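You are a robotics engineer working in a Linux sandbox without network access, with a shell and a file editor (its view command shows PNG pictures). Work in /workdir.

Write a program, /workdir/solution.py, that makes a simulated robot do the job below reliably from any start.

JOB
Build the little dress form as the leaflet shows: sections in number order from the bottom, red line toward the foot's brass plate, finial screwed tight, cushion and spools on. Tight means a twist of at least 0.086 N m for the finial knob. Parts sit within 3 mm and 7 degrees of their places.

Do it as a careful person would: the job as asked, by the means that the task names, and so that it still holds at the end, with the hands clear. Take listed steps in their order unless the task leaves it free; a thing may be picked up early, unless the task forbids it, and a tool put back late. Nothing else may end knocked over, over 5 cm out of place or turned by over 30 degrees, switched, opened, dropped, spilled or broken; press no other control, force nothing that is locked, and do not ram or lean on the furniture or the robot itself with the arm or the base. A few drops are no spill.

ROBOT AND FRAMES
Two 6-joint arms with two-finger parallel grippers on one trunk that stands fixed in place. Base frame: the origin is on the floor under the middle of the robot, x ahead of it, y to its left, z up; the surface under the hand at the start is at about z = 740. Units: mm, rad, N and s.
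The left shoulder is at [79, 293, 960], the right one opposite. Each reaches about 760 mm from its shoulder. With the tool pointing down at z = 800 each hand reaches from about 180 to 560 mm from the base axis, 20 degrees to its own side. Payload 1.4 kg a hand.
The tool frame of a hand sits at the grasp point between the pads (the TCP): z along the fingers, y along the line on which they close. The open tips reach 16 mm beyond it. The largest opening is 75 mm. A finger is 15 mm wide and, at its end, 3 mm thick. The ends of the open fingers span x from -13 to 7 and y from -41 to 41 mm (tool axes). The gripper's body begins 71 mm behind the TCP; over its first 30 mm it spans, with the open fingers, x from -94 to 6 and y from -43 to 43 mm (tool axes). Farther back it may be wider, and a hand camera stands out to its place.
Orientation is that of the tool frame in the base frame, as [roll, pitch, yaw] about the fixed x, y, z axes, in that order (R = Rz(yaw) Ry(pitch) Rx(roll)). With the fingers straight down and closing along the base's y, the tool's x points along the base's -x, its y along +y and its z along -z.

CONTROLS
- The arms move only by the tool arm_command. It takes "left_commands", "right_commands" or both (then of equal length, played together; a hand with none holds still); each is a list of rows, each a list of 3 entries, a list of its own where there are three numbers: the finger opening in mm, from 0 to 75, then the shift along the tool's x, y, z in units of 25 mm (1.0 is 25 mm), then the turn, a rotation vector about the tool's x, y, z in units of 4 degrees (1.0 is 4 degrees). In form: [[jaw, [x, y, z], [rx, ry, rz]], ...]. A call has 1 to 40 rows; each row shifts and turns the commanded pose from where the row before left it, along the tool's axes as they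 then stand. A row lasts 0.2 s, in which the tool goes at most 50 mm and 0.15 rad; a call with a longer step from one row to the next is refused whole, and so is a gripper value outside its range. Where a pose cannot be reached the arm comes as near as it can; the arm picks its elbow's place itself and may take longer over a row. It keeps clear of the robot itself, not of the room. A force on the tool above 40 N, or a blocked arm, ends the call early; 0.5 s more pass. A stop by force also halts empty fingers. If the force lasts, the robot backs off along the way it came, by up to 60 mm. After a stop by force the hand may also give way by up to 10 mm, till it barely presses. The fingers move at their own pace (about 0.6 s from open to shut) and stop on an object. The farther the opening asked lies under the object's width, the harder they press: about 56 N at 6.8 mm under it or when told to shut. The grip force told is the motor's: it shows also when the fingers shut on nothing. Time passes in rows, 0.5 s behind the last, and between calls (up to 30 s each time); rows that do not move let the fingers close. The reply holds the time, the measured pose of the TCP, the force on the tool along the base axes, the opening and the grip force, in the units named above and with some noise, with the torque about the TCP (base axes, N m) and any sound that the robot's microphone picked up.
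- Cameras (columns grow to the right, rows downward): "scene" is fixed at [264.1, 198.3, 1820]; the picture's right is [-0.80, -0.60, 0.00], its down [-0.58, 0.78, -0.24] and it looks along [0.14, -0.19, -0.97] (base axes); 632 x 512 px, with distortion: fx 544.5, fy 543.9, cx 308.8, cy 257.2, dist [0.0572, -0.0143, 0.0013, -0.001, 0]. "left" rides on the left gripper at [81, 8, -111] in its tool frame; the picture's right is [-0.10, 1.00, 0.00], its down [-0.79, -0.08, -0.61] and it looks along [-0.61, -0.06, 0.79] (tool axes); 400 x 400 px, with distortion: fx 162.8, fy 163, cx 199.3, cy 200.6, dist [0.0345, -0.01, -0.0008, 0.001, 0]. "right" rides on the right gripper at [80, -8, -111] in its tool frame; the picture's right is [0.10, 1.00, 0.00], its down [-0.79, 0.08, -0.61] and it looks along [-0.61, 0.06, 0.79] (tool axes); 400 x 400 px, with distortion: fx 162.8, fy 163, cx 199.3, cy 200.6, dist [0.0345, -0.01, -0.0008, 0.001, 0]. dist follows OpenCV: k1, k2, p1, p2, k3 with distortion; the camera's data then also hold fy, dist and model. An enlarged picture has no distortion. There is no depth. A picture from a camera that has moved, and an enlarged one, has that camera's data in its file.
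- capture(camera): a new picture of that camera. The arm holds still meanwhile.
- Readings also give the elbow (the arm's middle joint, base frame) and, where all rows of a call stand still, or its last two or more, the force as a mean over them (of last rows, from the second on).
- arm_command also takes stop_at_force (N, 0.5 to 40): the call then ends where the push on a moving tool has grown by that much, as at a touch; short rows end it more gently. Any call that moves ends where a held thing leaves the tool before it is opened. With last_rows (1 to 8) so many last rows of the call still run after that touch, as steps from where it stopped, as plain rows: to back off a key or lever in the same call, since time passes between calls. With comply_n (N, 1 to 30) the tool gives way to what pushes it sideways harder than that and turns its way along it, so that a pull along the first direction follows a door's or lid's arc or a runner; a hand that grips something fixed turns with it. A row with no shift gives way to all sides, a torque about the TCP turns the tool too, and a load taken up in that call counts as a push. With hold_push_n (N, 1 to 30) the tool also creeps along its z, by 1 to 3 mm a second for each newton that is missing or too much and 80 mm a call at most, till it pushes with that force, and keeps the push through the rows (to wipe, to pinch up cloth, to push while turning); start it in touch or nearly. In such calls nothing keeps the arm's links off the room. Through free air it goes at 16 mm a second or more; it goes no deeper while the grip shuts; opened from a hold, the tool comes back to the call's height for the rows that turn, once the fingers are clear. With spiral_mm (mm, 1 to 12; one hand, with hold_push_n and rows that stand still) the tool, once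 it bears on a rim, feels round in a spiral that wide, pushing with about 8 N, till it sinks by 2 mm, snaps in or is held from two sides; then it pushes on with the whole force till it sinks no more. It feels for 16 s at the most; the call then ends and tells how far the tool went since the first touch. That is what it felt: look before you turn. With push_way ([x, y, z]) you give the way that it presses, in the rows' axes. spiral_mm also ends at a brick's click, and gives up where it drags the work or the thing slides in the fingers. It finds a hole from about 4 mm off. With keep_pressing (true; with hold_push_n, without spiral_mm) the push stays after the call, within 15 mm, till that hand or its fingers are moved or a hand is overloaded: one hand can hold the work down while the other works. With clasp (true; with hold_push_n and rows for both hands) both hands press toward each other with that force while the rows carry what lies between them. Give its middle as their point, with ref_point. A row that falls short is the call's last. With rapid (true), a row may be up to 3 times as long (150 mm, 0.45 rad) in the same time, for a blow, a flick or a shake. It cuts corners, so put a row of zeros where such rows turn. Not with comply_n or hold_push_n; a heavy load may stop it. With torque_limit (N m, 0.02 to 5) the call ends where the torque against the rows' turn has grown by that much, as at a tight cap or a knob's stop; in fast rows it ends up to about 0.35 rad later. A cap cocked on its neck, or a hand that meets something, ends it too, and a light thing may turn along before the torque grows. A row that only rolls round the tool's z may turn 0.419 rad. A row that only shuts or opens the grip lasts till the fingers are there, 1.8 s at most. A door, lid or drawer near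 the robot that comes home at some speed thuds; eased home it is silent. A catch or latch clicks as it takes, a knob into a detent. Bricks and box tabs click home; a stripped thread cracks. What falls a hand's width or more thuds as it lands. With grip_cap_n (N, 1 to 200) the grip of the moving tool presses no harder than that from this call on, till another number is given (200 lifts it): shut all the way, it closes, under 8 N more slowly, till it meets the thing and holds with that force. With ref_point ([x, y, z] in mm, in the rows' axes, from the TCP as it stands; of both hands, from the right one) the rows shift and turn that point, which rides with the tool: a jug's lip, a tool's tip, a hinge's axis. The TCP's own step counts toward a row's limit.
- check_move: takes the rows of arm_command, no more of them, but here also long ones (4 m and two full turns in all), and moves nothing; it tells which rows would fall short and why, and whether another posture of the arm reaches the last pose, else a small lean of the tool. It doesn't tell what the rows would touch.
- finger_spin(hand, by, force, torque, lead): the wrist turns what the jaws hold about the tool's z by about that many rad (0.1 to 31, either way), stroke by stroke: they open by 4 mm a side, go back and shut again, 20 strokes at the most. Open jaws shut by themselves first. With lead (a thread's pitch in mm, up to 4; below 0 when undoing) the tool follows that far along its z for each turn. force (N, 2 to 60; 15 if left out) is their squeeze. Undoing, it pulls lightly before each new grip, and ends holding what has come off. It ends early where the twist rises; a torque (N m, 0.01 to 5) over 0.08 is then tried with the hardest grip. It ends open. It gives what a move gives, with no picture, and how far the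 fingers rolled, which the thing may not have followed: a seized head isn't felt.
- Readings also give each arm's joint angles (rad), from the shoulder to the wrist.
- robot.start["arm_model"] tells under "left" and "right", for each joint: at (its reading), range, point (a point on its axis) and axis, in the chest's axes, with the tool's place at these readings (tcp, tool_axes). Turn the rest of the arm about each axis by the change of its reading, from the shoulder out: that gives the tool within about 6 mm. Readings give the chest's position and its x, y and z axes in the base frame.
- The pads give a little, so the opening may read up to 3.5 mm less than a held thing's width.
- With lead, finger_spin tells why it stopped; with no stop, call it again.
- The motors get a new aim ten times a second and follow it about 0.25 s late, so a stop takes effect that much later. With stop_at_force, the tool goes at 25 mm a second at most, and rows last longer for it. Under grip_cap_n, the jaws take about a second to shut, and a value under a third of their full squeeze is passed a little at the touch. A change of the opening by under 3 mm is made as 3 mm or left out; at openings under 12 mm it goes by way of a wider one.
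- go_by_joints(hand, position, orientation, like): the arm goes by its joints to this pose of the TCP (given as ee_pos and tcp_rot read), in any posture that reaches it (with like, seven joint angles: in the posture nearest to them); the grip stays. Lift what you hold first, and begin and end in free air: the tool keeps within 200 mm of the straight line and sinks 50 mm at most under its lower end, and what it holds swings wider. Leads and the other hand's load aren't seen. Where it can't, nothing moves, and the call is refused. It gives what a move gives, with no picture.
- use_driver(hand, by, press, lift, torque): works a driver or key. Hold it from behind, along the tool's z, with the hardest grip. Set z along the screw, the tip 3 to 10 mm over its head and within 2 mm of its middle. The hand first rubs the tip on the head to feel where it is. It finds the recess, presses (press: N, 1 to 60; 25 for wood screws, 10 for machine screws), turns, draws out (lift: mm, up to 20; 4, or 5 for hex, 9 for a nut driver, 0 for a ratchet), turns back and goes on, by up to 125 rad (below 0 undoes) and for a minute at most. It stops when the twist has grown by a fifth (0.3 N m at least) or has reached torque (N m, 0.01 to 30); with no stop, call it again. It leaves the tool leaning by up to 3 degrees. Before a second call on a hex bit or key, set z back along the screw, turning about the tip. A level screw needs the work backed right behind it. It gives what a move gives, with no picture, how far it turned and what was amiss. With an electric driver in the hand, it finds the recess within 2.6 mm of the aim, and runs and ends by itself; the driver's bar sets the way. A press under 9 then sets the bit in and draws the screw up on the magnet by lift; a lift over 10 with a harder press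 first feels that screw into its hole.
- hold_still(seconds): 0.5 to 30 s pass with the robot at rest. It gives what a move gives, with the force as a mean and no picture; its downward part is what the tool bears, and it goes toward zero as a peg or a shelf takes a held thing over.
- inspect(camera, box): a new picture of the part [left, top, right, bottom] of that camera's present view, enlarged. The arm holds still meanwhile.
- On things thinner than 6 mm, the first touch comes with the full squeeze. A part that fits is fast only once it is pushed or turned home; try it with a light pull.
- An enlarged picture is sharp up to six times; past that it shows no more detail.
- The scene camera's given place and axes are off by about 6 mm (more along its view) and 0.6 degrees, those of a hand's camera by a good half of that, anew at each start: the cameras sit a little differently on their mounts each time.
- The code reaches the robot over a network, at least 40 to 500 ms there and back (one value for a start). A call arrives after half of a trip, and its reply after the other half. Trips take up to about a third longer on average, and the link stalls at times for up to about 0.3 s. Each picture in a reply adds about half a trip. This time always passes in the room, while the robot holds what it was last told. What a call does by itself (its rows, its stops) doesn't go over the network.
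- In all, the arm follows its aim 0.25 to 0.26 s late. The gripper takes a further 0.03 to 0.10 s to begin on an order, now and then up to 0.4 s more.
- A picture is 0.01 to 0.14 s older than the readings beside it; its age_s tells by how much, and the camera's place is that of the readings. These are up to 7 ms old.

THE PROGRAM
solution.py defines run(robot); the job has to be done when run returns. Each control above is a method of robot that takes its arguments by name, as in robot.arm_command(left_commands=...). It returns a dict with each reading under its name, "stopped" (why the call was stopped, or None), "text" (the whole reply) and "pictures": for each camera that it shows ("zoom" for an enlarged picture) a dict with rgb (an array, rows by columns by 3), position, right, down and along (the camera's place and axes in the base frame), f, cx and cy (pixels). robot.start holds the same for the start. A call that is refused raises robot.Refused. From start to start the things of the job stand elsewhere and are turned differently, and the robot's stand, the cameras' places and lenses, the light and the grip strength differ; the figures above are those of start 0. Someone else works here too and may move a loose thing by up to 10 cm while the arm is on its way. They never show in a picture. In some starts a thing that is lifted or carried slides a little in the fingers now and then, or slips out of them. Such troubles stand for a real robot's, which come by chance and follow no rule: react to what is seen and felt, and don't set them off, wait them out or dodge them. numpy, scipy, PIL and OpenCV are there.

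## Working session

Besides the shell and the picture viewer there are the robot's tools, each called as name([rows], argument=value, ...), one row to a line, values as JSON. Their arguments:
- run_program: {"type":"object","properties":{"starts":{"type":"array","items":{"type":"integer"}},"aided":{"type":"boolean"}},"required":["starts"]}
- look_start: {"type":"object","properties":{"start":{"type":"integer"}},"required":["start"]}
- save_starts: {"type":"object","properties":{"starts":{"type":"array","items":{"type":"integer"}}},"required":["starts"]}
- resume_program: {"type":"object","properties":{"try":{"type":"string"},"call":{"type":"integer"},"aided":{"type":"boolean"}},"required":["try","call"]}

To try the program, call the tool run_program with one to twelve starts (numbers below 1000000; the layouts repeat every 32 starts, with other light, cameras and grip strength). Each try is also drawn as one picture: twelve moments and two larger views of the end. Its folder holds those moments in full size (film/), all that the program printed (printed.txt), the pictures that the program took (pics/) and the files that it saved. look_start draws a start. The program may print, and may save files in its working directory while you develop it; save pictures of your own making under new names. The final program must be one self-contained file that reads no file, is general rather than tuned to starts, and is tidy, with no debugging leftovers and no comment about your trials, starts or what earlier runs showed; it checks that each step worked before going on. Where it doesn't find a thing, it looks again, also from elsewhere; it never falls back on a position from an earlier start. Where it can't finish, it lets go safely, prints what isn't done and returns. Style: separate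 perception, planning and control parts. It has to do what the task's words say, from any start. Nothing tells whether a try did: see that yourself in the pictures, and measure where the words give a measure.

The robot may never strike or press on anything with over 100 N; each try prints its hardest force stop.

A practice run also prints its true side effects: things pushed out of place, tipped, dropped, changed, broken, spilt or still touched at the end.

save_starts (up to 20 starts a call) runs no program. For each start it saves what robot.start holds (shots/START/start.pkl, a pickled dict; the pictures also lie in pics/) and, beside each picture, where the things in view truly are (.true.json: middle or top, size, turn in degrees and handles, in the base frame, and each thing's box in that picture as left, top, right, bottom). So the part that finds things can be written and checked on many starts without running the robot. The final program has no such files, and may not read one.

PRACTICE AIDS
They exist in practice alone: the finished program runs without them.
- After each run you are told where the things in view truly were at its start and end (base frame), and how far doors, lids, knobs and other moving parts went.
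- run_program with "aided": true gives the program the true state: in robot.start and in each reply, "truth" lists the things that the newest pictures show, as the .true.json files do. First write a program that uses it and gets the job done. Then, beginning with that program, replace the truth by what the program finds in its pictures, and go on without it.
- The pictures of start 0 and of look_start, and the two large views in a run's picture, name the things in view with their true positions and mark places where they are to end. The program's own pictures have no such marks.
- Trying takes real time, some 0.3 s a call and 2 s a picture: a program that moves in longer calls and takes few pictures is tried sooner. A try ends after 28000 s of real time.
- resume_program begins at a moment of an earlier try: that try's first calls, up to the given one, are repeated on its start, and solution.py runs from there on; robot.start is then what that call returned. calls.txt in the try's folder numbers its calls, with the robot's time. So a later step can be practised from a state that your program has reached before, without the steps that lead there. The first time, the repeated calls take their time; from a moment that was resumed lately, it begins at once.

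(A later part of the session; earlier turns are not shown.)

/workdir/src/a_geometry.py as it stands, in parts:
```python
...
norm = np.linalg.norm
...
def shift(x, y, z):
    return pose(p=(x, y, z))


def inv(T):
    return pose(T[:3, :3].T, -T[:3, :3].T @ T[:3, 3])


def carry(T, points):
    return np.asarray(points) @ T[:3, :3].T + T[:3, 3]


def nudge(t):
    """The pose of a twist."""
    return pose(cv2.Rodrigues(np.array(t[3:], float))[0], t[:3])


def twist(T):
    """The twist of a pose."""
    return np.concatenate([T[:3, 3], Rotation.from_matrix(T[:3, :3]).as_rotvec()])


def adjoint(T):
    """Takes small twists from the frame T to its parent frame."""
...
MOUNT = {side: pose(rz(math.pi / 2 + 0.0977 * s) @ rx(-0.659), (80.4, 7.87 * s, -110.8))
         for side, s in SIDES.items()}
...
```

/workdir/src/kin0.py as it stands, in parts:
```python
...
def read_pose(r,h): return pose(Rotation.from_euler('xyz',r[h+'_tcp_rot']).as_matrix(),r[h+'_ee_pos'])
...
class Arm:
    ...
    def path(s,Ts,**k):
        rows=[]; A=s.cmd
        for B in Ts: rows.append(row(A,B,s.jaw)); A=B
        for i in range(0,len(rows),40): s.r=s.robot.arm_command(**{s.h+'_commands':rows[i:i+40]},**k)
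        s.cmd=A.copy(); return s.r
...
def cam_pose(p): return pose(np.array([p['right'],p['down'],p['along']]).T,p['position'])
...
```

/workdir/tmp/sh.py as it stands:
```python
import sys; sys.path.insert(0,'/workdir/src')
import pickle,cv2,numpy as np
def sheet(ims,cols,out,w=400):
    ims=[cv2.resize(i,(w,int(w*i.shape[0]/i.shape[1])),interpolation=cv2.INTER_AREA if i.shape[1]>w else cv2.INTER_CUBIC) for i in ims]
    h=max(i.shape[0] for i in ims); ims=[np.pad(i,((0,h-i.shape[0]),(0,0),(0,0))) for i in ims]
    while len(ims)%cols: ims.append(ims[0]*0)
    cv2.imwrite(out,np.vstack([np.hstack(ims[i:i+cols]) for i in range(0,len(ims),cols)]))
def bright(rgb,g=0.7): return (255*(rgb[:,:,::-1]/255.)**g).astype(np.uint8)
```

```bash
cd /workdir; cat > src/b_shapes.py <<'E'
from a_geometry import *

# ======================================================================================================
# Models of the parts and of the hand
# ======================================================================================================

# Colour of each material next to the felt's: log brightness, log red/green, log blue/green.
COLOURS = {
    "felt": (0.0, 0.0, 0.0), "cork": (0.48, 0.56, -0.24), "linen": (0.5, 0.38, 0.07), "peg": (0.8, 0.41, -0.01),
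    "red": (-0.21, 1.5, 0.07), "wood": (-0.19, 0.68, -0.12), "dark wood": (-0.52, 0.65, -0.21),
    "iron": (-0.42, 0.38, 0.17), "dark iron": (-1.0, 0.28, 0.15), "brass": (0.0, 0.65, -0.95),
    "steel": (0.0, 0.33, 0.1), "cream": (0.92, 0.37, 0.14), "velvet": (-0.09, 1.25, 0.26),
    "blue": (0.0, -0.08, 0.68), "yellow": (0.16, 0.5, -0.88), "hole": (-1.2, 0.4, 0.0),
    "gripper": (-0.7, 0.33, 0.2),
}
MATERIAL = {name: i for i, name in enumerate(COLOURS)}
PALETTE = np.array(list(COLOURS.values()))


def oval(half_width, front=None, back=None, power=2.0, corners=32):
    front = half_width if front is None else front
    back = front if back is None else back
    angle = np.arange(corners) * math.tau / corners
    c, s = np.cos(angle), np.sin(angle)
    return np.column_stack([half_width * np.sign(c) * abs(c) ** (2 / power),
                            np.where(s < 0, front, back) * np.sign(s) * abs(s) ** (2 / power)])


def disc(radius, corners=24):
    return oval(radius, corners=corners)


def rectangle(x0, x1, y0, y1):
    return np.array([[x1, y1], [x0, y1], [x0, y0], [x1, y0]], float)


def square(half):
    return rectangle(-half, half, -half, half)


class Shape:
    """A coloured triangle mesh that knows which of its edges show in a picture."""

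    def __init__(self):
        self.vertices, self.faces, self.materials, self.edges = [], [], [], []

    def loft(self, rings, at=(0, 0), creased=False):
        """Adds a solid. A ring is (z, outline, material from there on, whether the ring is a sharp edge)."""
        n, first, face0 = len(rings[0][1]), len(self.vertices), len(self.faces)
        for z, outline, _, _ in rings:
            self.vertices += [(x, y, z) for x, y in outline + at]
        self.vertices += [(*(outline.mean(0) + at), z) for z, outline, _, _ in (rings[-1], rings[0])]
        top, last = len(self.vertices) - 2, len(rings) - 1
        lid = face0 + 2 * n * last
        for k, (_, _, material, sharp) in enumerate(rings):
            for i in range(n):
                a, b = first + k * n + i, first + k * n + (i + 1) % n
                above = face0 + 2 * (k * n + i) if k < last else lid + i
                below = face0 + 2 * ((k - 1) * n + i) + 1 if k else lid + n + i
                self.edges.append((a, b, above, below, sharp))
                new = [(a, b, top)]
                if k < last:
                    new = [(a, b, b + n), (a, b + n, a + n)]
                    self.edges.append((a, a + n, above + 1, face0 + 2 * (k * n + (i - 1) % n), creased))
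                self.faces += new
                self.materials += [MATERIAL[material]] * len(new)
        self.faces += [(first + (i + 1) % n, first + i, top + 1) for i in range(n)]
        self.materials += [MATERIAL[rings[0][2]]] * n
        return self

    def paint(self, outline, z, material):
        """Adds a flat mark on a level face."""
        n, first, face = len(outline), len(self.vertices), len(self.faces)
        self.vertices += [(x, y, z + 0.02) for x, y in outline]
        self.faces += [(first, first + i, first + i + 1) for i in range(1, n - 1)]
        self.materials += [MATERIAL[material]] * (n - 2)
        self.edges += [(first + i, first + (i + 1) % n, face, face, True) for i in range(n)]
        return self

    def finish(self, patches=240):
        """Freezes the mesh and spreads patches of equal area over it."""
        self.vertices, self.faces = np.array(self.vertices, float), np.array(self.faces)
        self.materials, self.edges = np.array(self.materials), np.array(self.edges, int)
        a, b, c = self.vertices[self.faces].transpose(1, 0, 2)
        self.normals = np.cross(b - a, c - a)
        areas = norm(self.normals, axis=1) / 2
        self.normals /= 2 * areas[:, None] + 1e-12
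        low, high = self.vertices.min(0), self.vertices.max(0)
        self.middle, self.height = np.array([0, 0, (low[2] + high[2]) / 2]), high[2]
        self.radius, self.size = norm(self.vertices[:, :2], axis=1).max(), norm(high - low)
        total = np.cumsum(areas * (self.materials != MATERIAL["hole"]))
        face = np.searchsorted(total, (np.arange(patches) + 0.5) / patches * total[-1])
        u, v = (np.arange(patches)[:, None] * [0.7548777, 0.5698403] % 1).T[:, :, None]
        self.patches = a[face] + np.sqrt(u) * ((b - a)[face] * v + (c - a)[face] * (1 - v))
        self.patch_normals, self.patch_materials = self.normals[face], self.materials[face]
        self.patch_area = total[-1] / patches
        return self


# Half width, front and back of the form at each joint between sections, and half way up each section.
SEAMS = [(43, 27, 29), (43.5, 27, 31), (41, 26, 29), (35, 24, 24), (31, 22, 20), (34, 25, 22), (38, 34, 24),
         (41, 26, 24)]
BELLIES = [(43.7, 27.3, 30.3), (42.6, 26.7, 30.3), (38.4, 25.3, 26.7), (33.4, 23.2, 22.2), (32.9, 23.7, 21.4),
           (36.3, 29.9, 23.5), (39.9, 30.4, 24.5)]
SECTION, PEG, PEGS = 21.0, 8.0, ((-16.0, 4.0), (16.0, 2.75))
PIN = 62.6


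def contour(half_width, front, back):
    return oval(half_width, front, back, 2.37)


def with_mark(shape, z, front):
    return shape.paint([(0, 0.6 - front), (4, 7.1 - front), (-4, 7.1 - front)], z, "red")


def with_pegs(shape, z):
    for x, r in PEGS:
        shape.loft([(z, disc(r, 12), "linen", 0), (z + PEG - 1.35, disc(r, 12), "peg", 0),
                    (z + PEG, disc(r - 1.35, 12), "peg", 0)], (x, 0))
    return shape


def section_shape(number):
    shape = Shape().loft([(0, contour(*SEAMS[number - 1]), "linen", 1),
                          (SECTION / 2, contour(*BELLIES[number - 1]), "linen", 0),
                          (SECTION, contour(*SEAMS[number]), "cork", 1)])
    return with_mark(with_pegs(shape, SECTION), SECTION, SEAMS[number][1])


def board_shape():
    rim = np.array(SEAMS[0])
    shape = Shape().loft([(0, contour(*rim - 5.9), "dark wood", 1), (7, contour(*rim), "dark wood", 0),
                          (18, contour(*rim), "wood", 1)])
    return with_mark(with_pegs(shape, 18), 18, rim[1])


def shoulder_shape():
    shape = Shape().loft([(0, contour(*SEAMS[7]), "linen", 1), (9, contour(43.5, 22.4, 23.1), "linen", 0),
                          (14.2, contour(35.6, 19.8, 21), "linen", 0), (21, contour(19, 16, 17), "cork", 1)])
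    shape.loft([(21, disc(3, 12), "steel", 0), (46, disc(3, 12), "steel", 0), (46.8, disc(2, 12), "steel", 0)])
    return with_mark(shape, 21, 16)


def neck_shape():
    return Shape().loft([(0, disc(15.5), "linen", 1), (18, disc(13), "cream", 1), (18, disc(3.7), "hole", 1),
                         (1, disc(3.7), "hole", 0)])


def spool_shape(thread):
    return Shape().loft([(0, disc(14.55), "linen", 1), (3, disc(14.55), thread, 1), (29, disc(14.55), "linen", 1),
                         (32, disc(14.55), "cream", 1), (32, disc(3.8), "hole", 1), (1, disc(3.8), "hole", 0)])


def finial_shape():
    ball = [(20 + 9 * math.sin(a), disc(9 * math.cos(a)), "wood", 0) for a in np.radians([-40, -15, 10, 35, 58, 80])]
    return Shape().loft([(0, disc(14), "dark wood", 1), (10, disc(14), "wood", 1), (13.4, disc(6.3), "wood", 0),
                         *ball])


def cushion_shape():
    outside = [(10 + 10 * math.sin(a), disc(21.2 + 7.7 * math.cos(a)), "velvet", 0)
               for a in np.radians([-90, -55, -25, 0, 25, 55, 90])]
    return Shape().loft([*outside, (20, disc(14.9), "hole", 1), (0.1, disc(14.9), "felt", 0)])


def foot_shape():
    def plate(inset):
        return oval(86.7 - inset, 57.7 - inset, corners=48)

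    shape = Shape().loft([(0, plate(0), "dark iron", 1), (8.25, plate(0), "iron", 0), (12, plate(4.8), "iron", 0)])
    shape.loft([(12, square(10), "dark iron", 1), (32, square(10), "iron", 1), (32, square(6.1), "dark iron", 1),
                (13, square(6.1), "dark iron", 0)])
    for x in (-PIN, PIN):
        shape.loft([(12, disc(2.55, 12), "steel", 0), (44.9, disc(2.55, 12), "cream", 0),
                    (46.4, disc(1.05, 12), "cream", 0)], (x, 0))
    return shape.paint(rectangle(-20, 20, -50, -37.1), 12.5, "brass")


def pole_shape():
    turned = [(17.8, 12.45, "dark wood", 1), (22.6, 12.45, "wood", 0), (26.5, 9.0, "dark wood", 0),
              (38, 11.75, "dark wood", 0), (71.4, 9.9, "dark wood", 0), (75.4, 12.5, "dark wood", 0),
              (80, 12.5, "wood", 1)]
    shape = Shape().loft([(0, square(5.7), "dark wood", 1), (17.8, square(5.7), "wood", 0)])
    shape.loft([(z, disc(r), material, sharp) for z, r, material, sharp in turned])
    return shape.loft([(80, square(5.7), "dark wood", 1), (92.7, square(5.7), "wood", 1)])


SECTIONS = [f"section {number}" for number in range(1, 8)]
SHAPES = {name: shape.finish() for name, shape in {
    "foot": foot_shape(), "blue spool": spool_shape("blue"), "cushion": cushion_shape(),
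    "yellow spool": spool_shape("yellow"), "pole": pole_shape(), "hem board": board_shape(),
    **{name: section_shape(number + 1) for number, name in enumerate(SECTIONS)},
    "shoulder": shoulder_shape(), "neck": neck_shape(), "finial": finial_shape()}.items()}
ROUND = {"blue spool", "yellow spool", "cushion", "neck", "finial"}

# A finger's cross sections along the tool's z: z, front x, back x, inner y, outer y at the front and at the back.
FINGER = np.array([(-64, 7, -75, 2.5, 25, 20), (-50, 7, -70, 2, 21, 17), (-32, 7, -48, 1.5, 16, 12),
                   (-14, 7, -29, 1, 10, 8), (2, 7, -13, 0.5, 5, 5), (16, 6, -3, 0, 3, 3)], float)


def finger_shape(sign, sections=FINGER):
    """The finger on the +y or -y side of a shut hand."""
    rings = []
    for z, front, back, inner, outer_front, outer_back in sections:
        outline = np.array([(front, outer_front), (back, outer_back), (back, inner), (front, inner)])
        rings.append((z, (outline * [1, sign])[::sign], "gripper", 0))
    return Shape().loft(rings)
E
cat > src/c_vision.py <<'E'
from b_shapes import *

# ======================================================================================================
# Perception: one picture
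# ======================================================================================================


def colour_features(rgb):
    """Log brightness, log red/green and log blue/green."""
    logs = np.log(rgb + 6.0)
    return np.stack([logs.mean(-1), logs[..., 0] - logs[..., 1], logs[..., 2] - logs[..., 1]], -1)


class View:
    """A picture with its lens."""

    def __init__(self, image, focal, centre, lens):
        self.image, self.focal, self.centre, self.lens = image, focal, centre, lens
        self.extent = np.array(image.shape[1::-1])

    @classmethod
    def of(cls, picture):
        return cls(picture["rgb"].astype(np.float32), np.array([picture["f"], picture.get("fy", picture["f"])]),
                   np.array([picture["cx"], picture["cy"]]), picture.get("dist"))

    def shrunk(self, factor):
        if factor < 1.2:
            return self
        size = np.round(self.extent / factor).astype(int)
        scale = size / self.extent
        return View(cv2.resize(self.image, tuple(size), interpolation=cv2.INTER_AREA), self.focal * scale,
                    (self.centre + 0.5) * scale - 0.5, self.lens)

    def distort(self, x):
        if self.lens is None:
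            return x
        k1, k2, p1, p2 = self.lens[:4]
        r2 = np.minimum((x ** 2).sum(-1, keepdims=True), 4)
        return (x * (1 + k1 * r2 + k2 * r2 ** 2) + 2 * x[..., :1] * x[..., 1:] * [p1, p2]
                + (r2 + 2 * x ** 2) * [p2, p1])

    def project(self, points):
        """Pixels of points given in the camera's frame."""
        return self.distort(points[..., :2] / np.maximum(points[..., 2:], 1)) * self.focal + self.centre

    def rays(self, pixels):
        x = seen = (pixels - self.centre) / self.focal
        for _ in range(4):
            x = x + seen - self.distort(x)
        return np.concatenate([x, np.ones_like(x[..., :1])], -1)

    def holds(self, pixels, border=0):
        return ((pixels >= border) & (pixels <= self.extent - 1 - border)).all(-1)

    def silhouette(self, solids, grown=0):
        """Mask of the pixels that the solids (shape, pose in the camera) cover."""
        mask = np.zeros(self.image.shape[:2], np.uint8)
        for shape, T in solids:
            points = carry(T, shape.vertices)
            if points[:, 2].min() > 5:
                pixels = np.round(np.clip(self.project(points), -4000, 4000) * 8).astype(np.int32)
                cv2.fillConvexPoly(mask, cv2.convexHull(pixels), 1, shift=3)
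        return cv2.dilate(mask, np.ones((2 * grown + 1,) * 2, np.uint8)) > 0


def sample(image, pixels):
    return cv2.remap(image, pixels.astype(np.float32), None, cv2.INTER_LINEAR, borderMode=cv2.BORDER_REPLICATE)


def cast(rays, solids):
    """Depth and material (-1 for none) of what rays (x, y, 1) meet first."""
    depth, material = np.full(len(rays), 1e5), np.full(len(rays), -1)
    for shape, T in solids:
        points = carry(T, shape.vertices)
        if points[:, 2].min() < 5:
            continue
        flat = points[:, :2] / points[:, 2:]
        near = np.flatnonzero(((rays[:, :2] > flat.min(0)) & (rays[:, :2] < flat.max(0))).all(1))
        if not len(near):
            continue
        normals, corners = shape.normals @ T[:3, :3].T, points[shape.faces]
        offsets = (normals * corners[:, 0]).sum(1)
        facing = np.flatnonzero(offsets < 0)
        corners, through = corners[facing], rays[near]
        inside = np.all([through @ np.cross(corners[:, i], corners[:, i - 1]).T >= 0 for i in range(3)], 0)
        ray, face = np.nonzero(inside)
        ray, face = near[ray], facing[face]
        z = offsets[face] / np.minimum((rays[ray] * normals[face]).sum(1), -1e-9)
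        np.minimum.at(depth, ray, z)
        first = z <= depth[ray]
        material[ray[first]] = shape.materials[face[first]]
    return depth, material


class Outline:
    """Points on the visible edges of a posed shape, each matched to an edge in the picture."""

    def __init__(self, view, shape, T, others, reach, on_felt):
        self.view = view
        self.spread(shape, T, others)
        if len(self.points):
            self.match(reach, on_felt)

    def spread(self, shape, T, others):
        view, vertices = self.view, carry(T, shape.vertices)
        facing = ((shape.normals @ T[:3, :3].T) * vertices[shape.faces[:, 0]]).sum(1) < 0
        a, b, one, two, sharp = shape.edges.T
        shown = (facing[one] != facing[two]) | (facing[one] & (sharp > 0))
        a, b, pixels = a[shown], b[shown], view.project(vertices)
        lengths = np.minimum(norm(pixels[b] - pixels[a], axis=1), 1000) + 1e-9
        ends = np.cumsum(lengths)
        step = max(3.0, ends[-1] / 400)
        along = np.arange(step / 2, ends[-1], step)
        edge = np.searchsorted(ends, along)
        a, b, share = a[edge], b[edge], ((ends[edge] - along) / lengths[edge])[:, None]
        points = vertices[a] * share + vertices[b] * (1 - share)
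        normals = (pixels[b] - pixels[a])[:, ::-1] * [1, -1] / lengths[edge, None]
        rays = points / np.maximum(points[:, 2:], 1)
        aside = np.pad(normals, ((0, 0), (0, 1))) * np.maximum(0.3 / np.maximum(points[:, 2:], 1), 1 / view.focal[0])
        depth, material = cast(np.vstack([rays, rays - aside, rays + aside]), [(shape, T), *others])
        depth, material = depth.reshape(3, -1), material.reshape(3, -1)
        seen = (depth[0] > points[:, 2] - 1) & (points[:, 2] > 10) & view.holds(view.project(points), 3)
        self.points, self.normals = carry(inv(T), points[seen]), normals[seen]
        self.pixels, self.sides = view.project(points[seen]), material[1:, seen]

    def match(self, reach, on_felt):
        """Seeks along each normal the step in colour that the materials on the two sides should give."""
        offsets = np.arange(-reach - 3, reach + 3.01, 0.5)
        lines = self.pixels[:, None] + self.normals[:, None] * offsets[:, None]
        tangents = (self.normals[:, ::-1] * [1, -1])[:, None]
        profiles = sum(sample(self.view.image, lines + tangents * k) for k in (-1.5, 0, 1.5)) / 3
        slopes = 2 * ndimage.gaussian_filter1d(colour_features(profiles + 6), 1.6, axis=1, order=1)
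        expected = PALETTE[np.maximum(self.sides[1], 0)] - PALETTE[np.maximum(self.sides[0], 0)]
        tint = norm(expected[:, 1:], axis=1)
        weights = np.column_stack([0.7 * np.clip(expected[:, 0] / 0.5, -1, 1),
                                   2.0 * expected[:, 1:] / np.maximum(tint, 0.18)[:, None]])
        scores = (slopes * weights[:, None]).sum(2) + 0.3 * abs(slopes[..., 0])
        self.contrast = np.clip(tint / 0.2 + abs(expected[:, 0]) / 0.7, 0.15, 1)
        if not on_felt:
            free = (self.sides < 0).any(0)
            scores[free] = (1.6 * norm(slopes[..., 1:], axis=2) + abs(slopes[..., 0]))[free]
        rows = np.arange(len(scores))
        best = (scores * np.exp(-0.5 * (offsets / reach) ** 2) * (abs(offsets) <= reach)).argmax(1)
        best = np.clip(best, 4, len(offsets) - 5)
        light = ndimage.gaussian_filter1d((profiles / 255) ** 2.2, 1.6, axis=1, order=1)
        ridge = (light * light[rows, best][:, None]).sum(2)
        window = best[:, None] + np.arange(-3, 4)
        peak = window[rows, ridge[rows[:, None], window].argmax(1)]
        before, top, after = (ridge[rows, peak + k] for k in (-1, 0, 1))
        fine = np.clip(0.5 * (before - after) / np.minimum(before - 2 * top + after, -1e-12), -1, 1)
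        self.found = self.pixels + self.normals * (offsets[peak] + 0.5 * fine)[:, None]
        self.strength = np.clip((scores[rows, best] - 0.025) / 0.06, 0, 1) * (abs(peak - best) < 3)

    def errors(self, T):
        """The distances in pixels left at pose T, and how a twist of T shrinks them."""
        points = carry(T, self.points)
        across = self.normals * self.view.focal / points[:, 2:]
        pull = np.column_stack([across, -(across * points[:, :2]).sum(1) / points[:, 2]]) @ T[:3, :3]
        return (((self.found - self.view.project(points)) * self.normals).sum(1),
                np.hstack([pull, np.cross(self.points, pull)]))


class Sighting:
    """A shape fitted to a picture: its pose in the camera, how well it fits, and what the picture tells of it."""

    def __init__(self, view, shape, guess, doubt, others=(), on_felt=True, slack=3.0):
        """The guess has the covariance doubt; the edges are sought up to slack mm from it."""
        self.pose, self.quality, self.support = guess, 0.0, 0.0
        pixel = max(carry(guess, shape.middle)[2], 30) / view.focal[0]
        trust = np.linalg.inv(doubt + np.diag([0.01] * 3 + [1e-6] * 3))
        coarse = max(slack / pixel / 5, 1)
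        for factor, reach in ((coarse, 5), (coarse, 3), (coarse ** 0.5, 3), (1, 2)):
            outline = Outline(view.shrunk(factor), shape, self.pose, others, reach, on_felt)
            if len(outline.points) < 12:
                return
            for scale in (reach / 2, reach / 4, 0.6):
                errors, slopes = outline.errors(self.pose)
                weights = outline.strength / (1 + (errors / scale) ** 2) ** 2
                weighted = slopes.T * weights / (0.25 * max(1, weights.sum() / 80))
                self.information, pull = weighted @ slopes, weighted @ errors
                step = np.linalg.solve(self.information + trust, pull + trust @ twist(inv(self.pose) @ guess))
                self.pose, self.pull = self.pose @ nudge(step), pull - self.information @ step
        close = abs(outline.errors(self.pose)[0]) < max(0.7, 0.3 / pixel)
        self.support = (outline.contrast * close * np.minimum(2 * outline.strength, 1)).sum()
        self.quality = self.support / outline.contrast.sum()
        self.outline = outline
E
cat > tmp/fingerfit.py <<'E'
import sys; sys.path.insert(0,'/workdir/src'); sys.path.insert(0,'/workdir/tmp')
from c_vision import *
from sh import *
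from kin0 import read_pose,cam_pose
np.set_printoptions(precision=1,suppress=True,linewidth=170)
def draw(o,T,img=None,k=1):
    img=cv2.resize(bright(np.clip(o.view.image,0,255)),None,fx=k,fy=k,interpolation=cv2.INTER_CUBIC) if img is None else img
    e=o.errors(T)[0]; u=o.view.project(carry(T,o.points))
    for p,x,s in zip(u,e,o.strength):
        cv2.circle(img,tuple(np.round(((p+.5)*k-.5)*8).astype(int)),7,(255,0,255) if s<.3 else (0,255,0) if abs(x)<1 else (0,0,255),-1,cv2.LINE_AA,3)
    return img
if __name__=='__main__':
  log=pickle.load(open('runs/008_start0/log.pkl','rb'))[1:]
  obs=[]
  for tag,h,r,p in log:
    if tag.startswith('ownz'): obs.append([View.of(p),inv(MOUNT[h]),r[h+'_finger_gap'],h,None])
    if tag.startswith('sidezz'): obs.append([View.of(p),inv(cam_pose(p))@read_pose(r,'right'),r['right_finger_gap'],len(obs),r['left_finger_gap']])
  ims=[]
  for v,T,gap,key,own in obs:
    sol=[(finger_shape(s).finish(),T@shift(0,s*gap/2,0)) for s in(1,-1)]; img=None
    for i in(0,1):
        o=Outline(v,*sol[i],[sol[1-i]],4,False)
        if len(o.points): img=draw(o,sol[i][1],img)
    ims.append(img)
  sheet(ims[:4]+ims[8:],4,'tmp/a.png')
E
python3 tmp/fingerfit.py
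```

```text
(no output)
```

View /workdir/tmp/a.png

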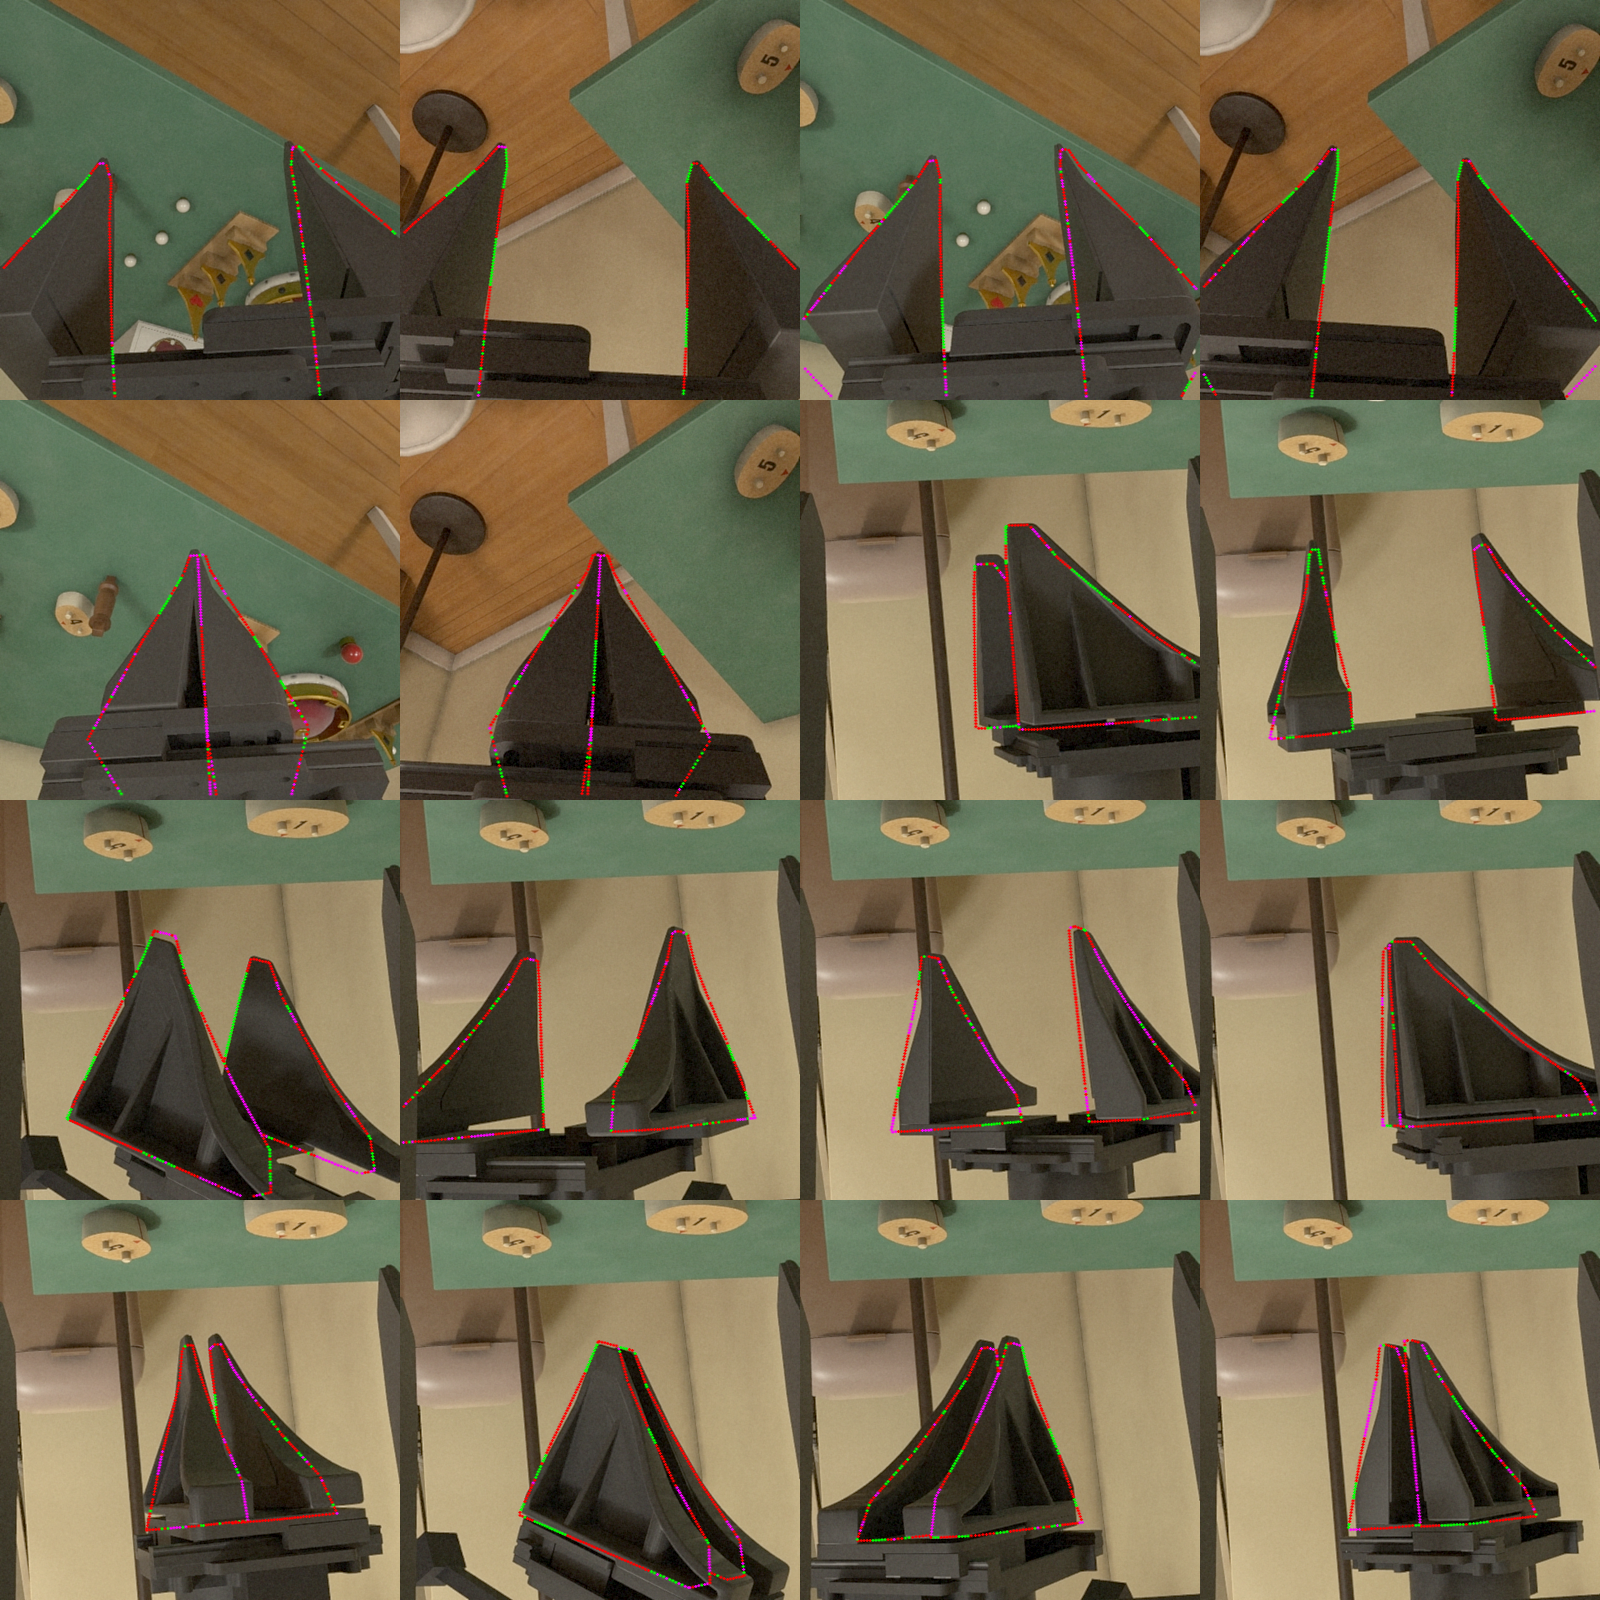

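```bash
cd /workdir; cat > tmp/fingerfit2.py <<'E'
import sys; sys.path.insert(0,'/workdir/src'); sys.path.insert(0,'/workdir/tmp')
from fingerfit import *
log=pickle.load(open('runs/008_start0/log.pkl','rb'))[1:]
obs=[]
for tag,h,r,p in log:
    if tag.startswith('ownz'): obs.append([View.of(p),inv(MOUNT[h]),r[h+'_finger_gap'],h,None])
    if tag.startswith('sidezz'): obs.append([View.of(p),inv(cam_pose(p))@read_pose(r,'right'),r['right_finger_gap'],len(obs),r['left_finger_gap']])
zs=np.array([-64,-53,-44,-33,-20,-7,4,16.])
F=np.column_stack([zs]+[np.interp(zs,FINGER[:,0],FINGER[:,k]) for k in range(1,6)]); F[0,2]=-90; F[1,2]=-88; F[2,2]=-64; F0=F.copy()
keys=list(dict.fromkeys(o[3] for o in obs)); D={k:np.eye(4) for k in keys}
nF=F.size; n=nF+6*len(keys)
sig=np.ones_like(F)*3; sig[:,0]=1e-3; sig[-1,0]=0.05; sig[-1,3]=0.05; sig[0,0]=2; sig[1,0]=2; sig[:2,2]=8
def body(gap): return [(Shape().loft([(-101,rectangle(-94,6,-45,45),'gripper',0),(-64,rectangle(-94,6,-45,45),'gripper',0)]).finish(),np.eye(4))]
for it,reach in enumerate([8,8,6,6,4,4,3,3,2,2]):
    H=np.zeros((n,n)); g=np.zeros(n); ims=[]; E=[]
    sh={s:finger_shape(s,F).finish() for s in(1,-1)}
    dV={s:np.array([np.array(finger_shape(s,F+0.01*np.eye(nF)[k].reshape(F.shape)).vertices)-sh[s].vertices for k in range(nF)])/0.01 for s in(1,-1)}
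    for v,T0,gap,key,own in obs:
        T=T0@D[key]; sol=[(sh[s],T@shift(0,s*gap/2,0)) for s in(1,-1)]; img=None
        oth=[(b,T@t) for b,t in body(gap)]
        if own is not None: oth+=[(sh[s],inv(MOUNT['left'])@shift(0,s*own/2,0)) for s in(1,-1)]
        for i,s in enumerate((1,-1)):
            o=Outline(v,*sol[i],[sol[1-i]]+oth,reach,False)
            if not len(o.points): continue
            img=draw(o,sol[i][1],img); e,J=o.errors(sol[i][1])
            # vertex interpolation weights by nearest edge
            S=sh[s]; A=S.vertices[S.edges[:,0]]; B=S.vertices[S.edges[:,1]]; d=B-A
            t=np.clip(((o.points[:,None]-A)*d).sum(2)/(d*d).sum(1),0,1); k=norm(A+t[...,None]*d-o.points[:,None],axis=2).argmin(1); t=t[np.arange(len(k)),k][:,None]
            dP=dV[s][:,S.edges[k,0]]*(1-t)+dV[s][:,S.edges[k,1]]*t
            Jf=np.zeros((len(e),n)); Jf[:,:nF]=(dP*J[:,:3]).sum(2).T; j=nF+6*keys.index(key); Jf[:,j:j+6]=J@adjoint(shift(0,-s*gap/2,0))
            w=o.strength/(1+(e/(reach/3))**2)**2*(o.sides<0).any(0)*(1 if own is None else .5)
            H+=(Jf.T*w)@Jf; g+=(Jf.T*w)@e; E+=list(abs(e[w>0]))
        ims.append(img)
    P=np.r_[1/sig.ravel()**2,np.concatenate([1/np.array([2,2,2,.005,.005,.005] if k in SIDES else [10,10,10,.04,.04,.04])**2 for k in keys])]
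    x=np.r_[(F0-F).ravel(),np.concatenate([-twist(D[k]) for k in keys])]
    st=np.linalg.solve(H+np.diag(P),g+P*x); F=F+st[:nF].reshape(F.shape)
    for i,k in enumerate(keys): D[k]=D[k]@nudge(st[nF+6*i:nF+6*i+6])
    print(it,np.median(E))
print(F)
for k in keys: print(k,twist(D[k])*[1,1,1,1e3,1e3,1e3])
sheet(ims[:2]+ims[8:18],4,'tmp/a.png',350); np.save('tmp/finger.npy',F)
E
python3 tmp/fingerfit2.py
```

```text
0 2.8060653586831013
1 1.106490477921397
2 0.5069148358564011
3 0.35464411970401905
4 0.2987637251774493
5 0.2402399629252195
6 0.2065177925667454
7 0.1874524389135846
8 0.17078763257606638
9 0.15926452821440668
[[-67.2  10.7 -87.9   4.1  22.8  20.2]
 [-52.7   8.9 -90.1   3.6  23.   17.2]
 [-44.    6.9 -65.6   2.7  21.4  15.8]
 [-33.    7.1 -48.2   2.   16.6  16.8]
 [-20.    7.  -36.7   1.3  11.2  10.8]
 [ -7.    6.8 -25.2   0.5   6.7   6.5]
 [  4.    7.  -15.4  -0.1   5.    4.7]
 [ 16.    6.9  -4.5  -0.    2.7   2.6]]
left [-2.8 -1.5  7.7  2.8  6.6 -2. ]
right [ 0.6 -0.2  0.2  0.8 -1.6  6.3]
10 [ -1.8  -3.9   3.7 -49.8  12.6  -2.3]
11 [ -0.2   1.    4.6 -13.9 -43.4  -2.1]
12 [  8.5 -11.4  -0.3 -54.3 -17.8 -26.8]
13 [ -2.1   0.4   2.5  28.4 -62.   -7.4]
14 [ -1.1   1.8  -0.1 -29.7  34.7 -11.6]
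15 [ -4.6 -13.    0.4 -31.5 -16.7 -43.7]
16 [ -6.4   2.1   2.5  -5.5 -34.5   2.1]
17 [  4.5  -6.8  -0.8 -18.6  -6.9  23.2]
18 [ 14.9   7.7   1.9 -18.2  19.2   9. ]
19 [ -2.8   1.    0.7 -15.5  12.5  -9.5]
```

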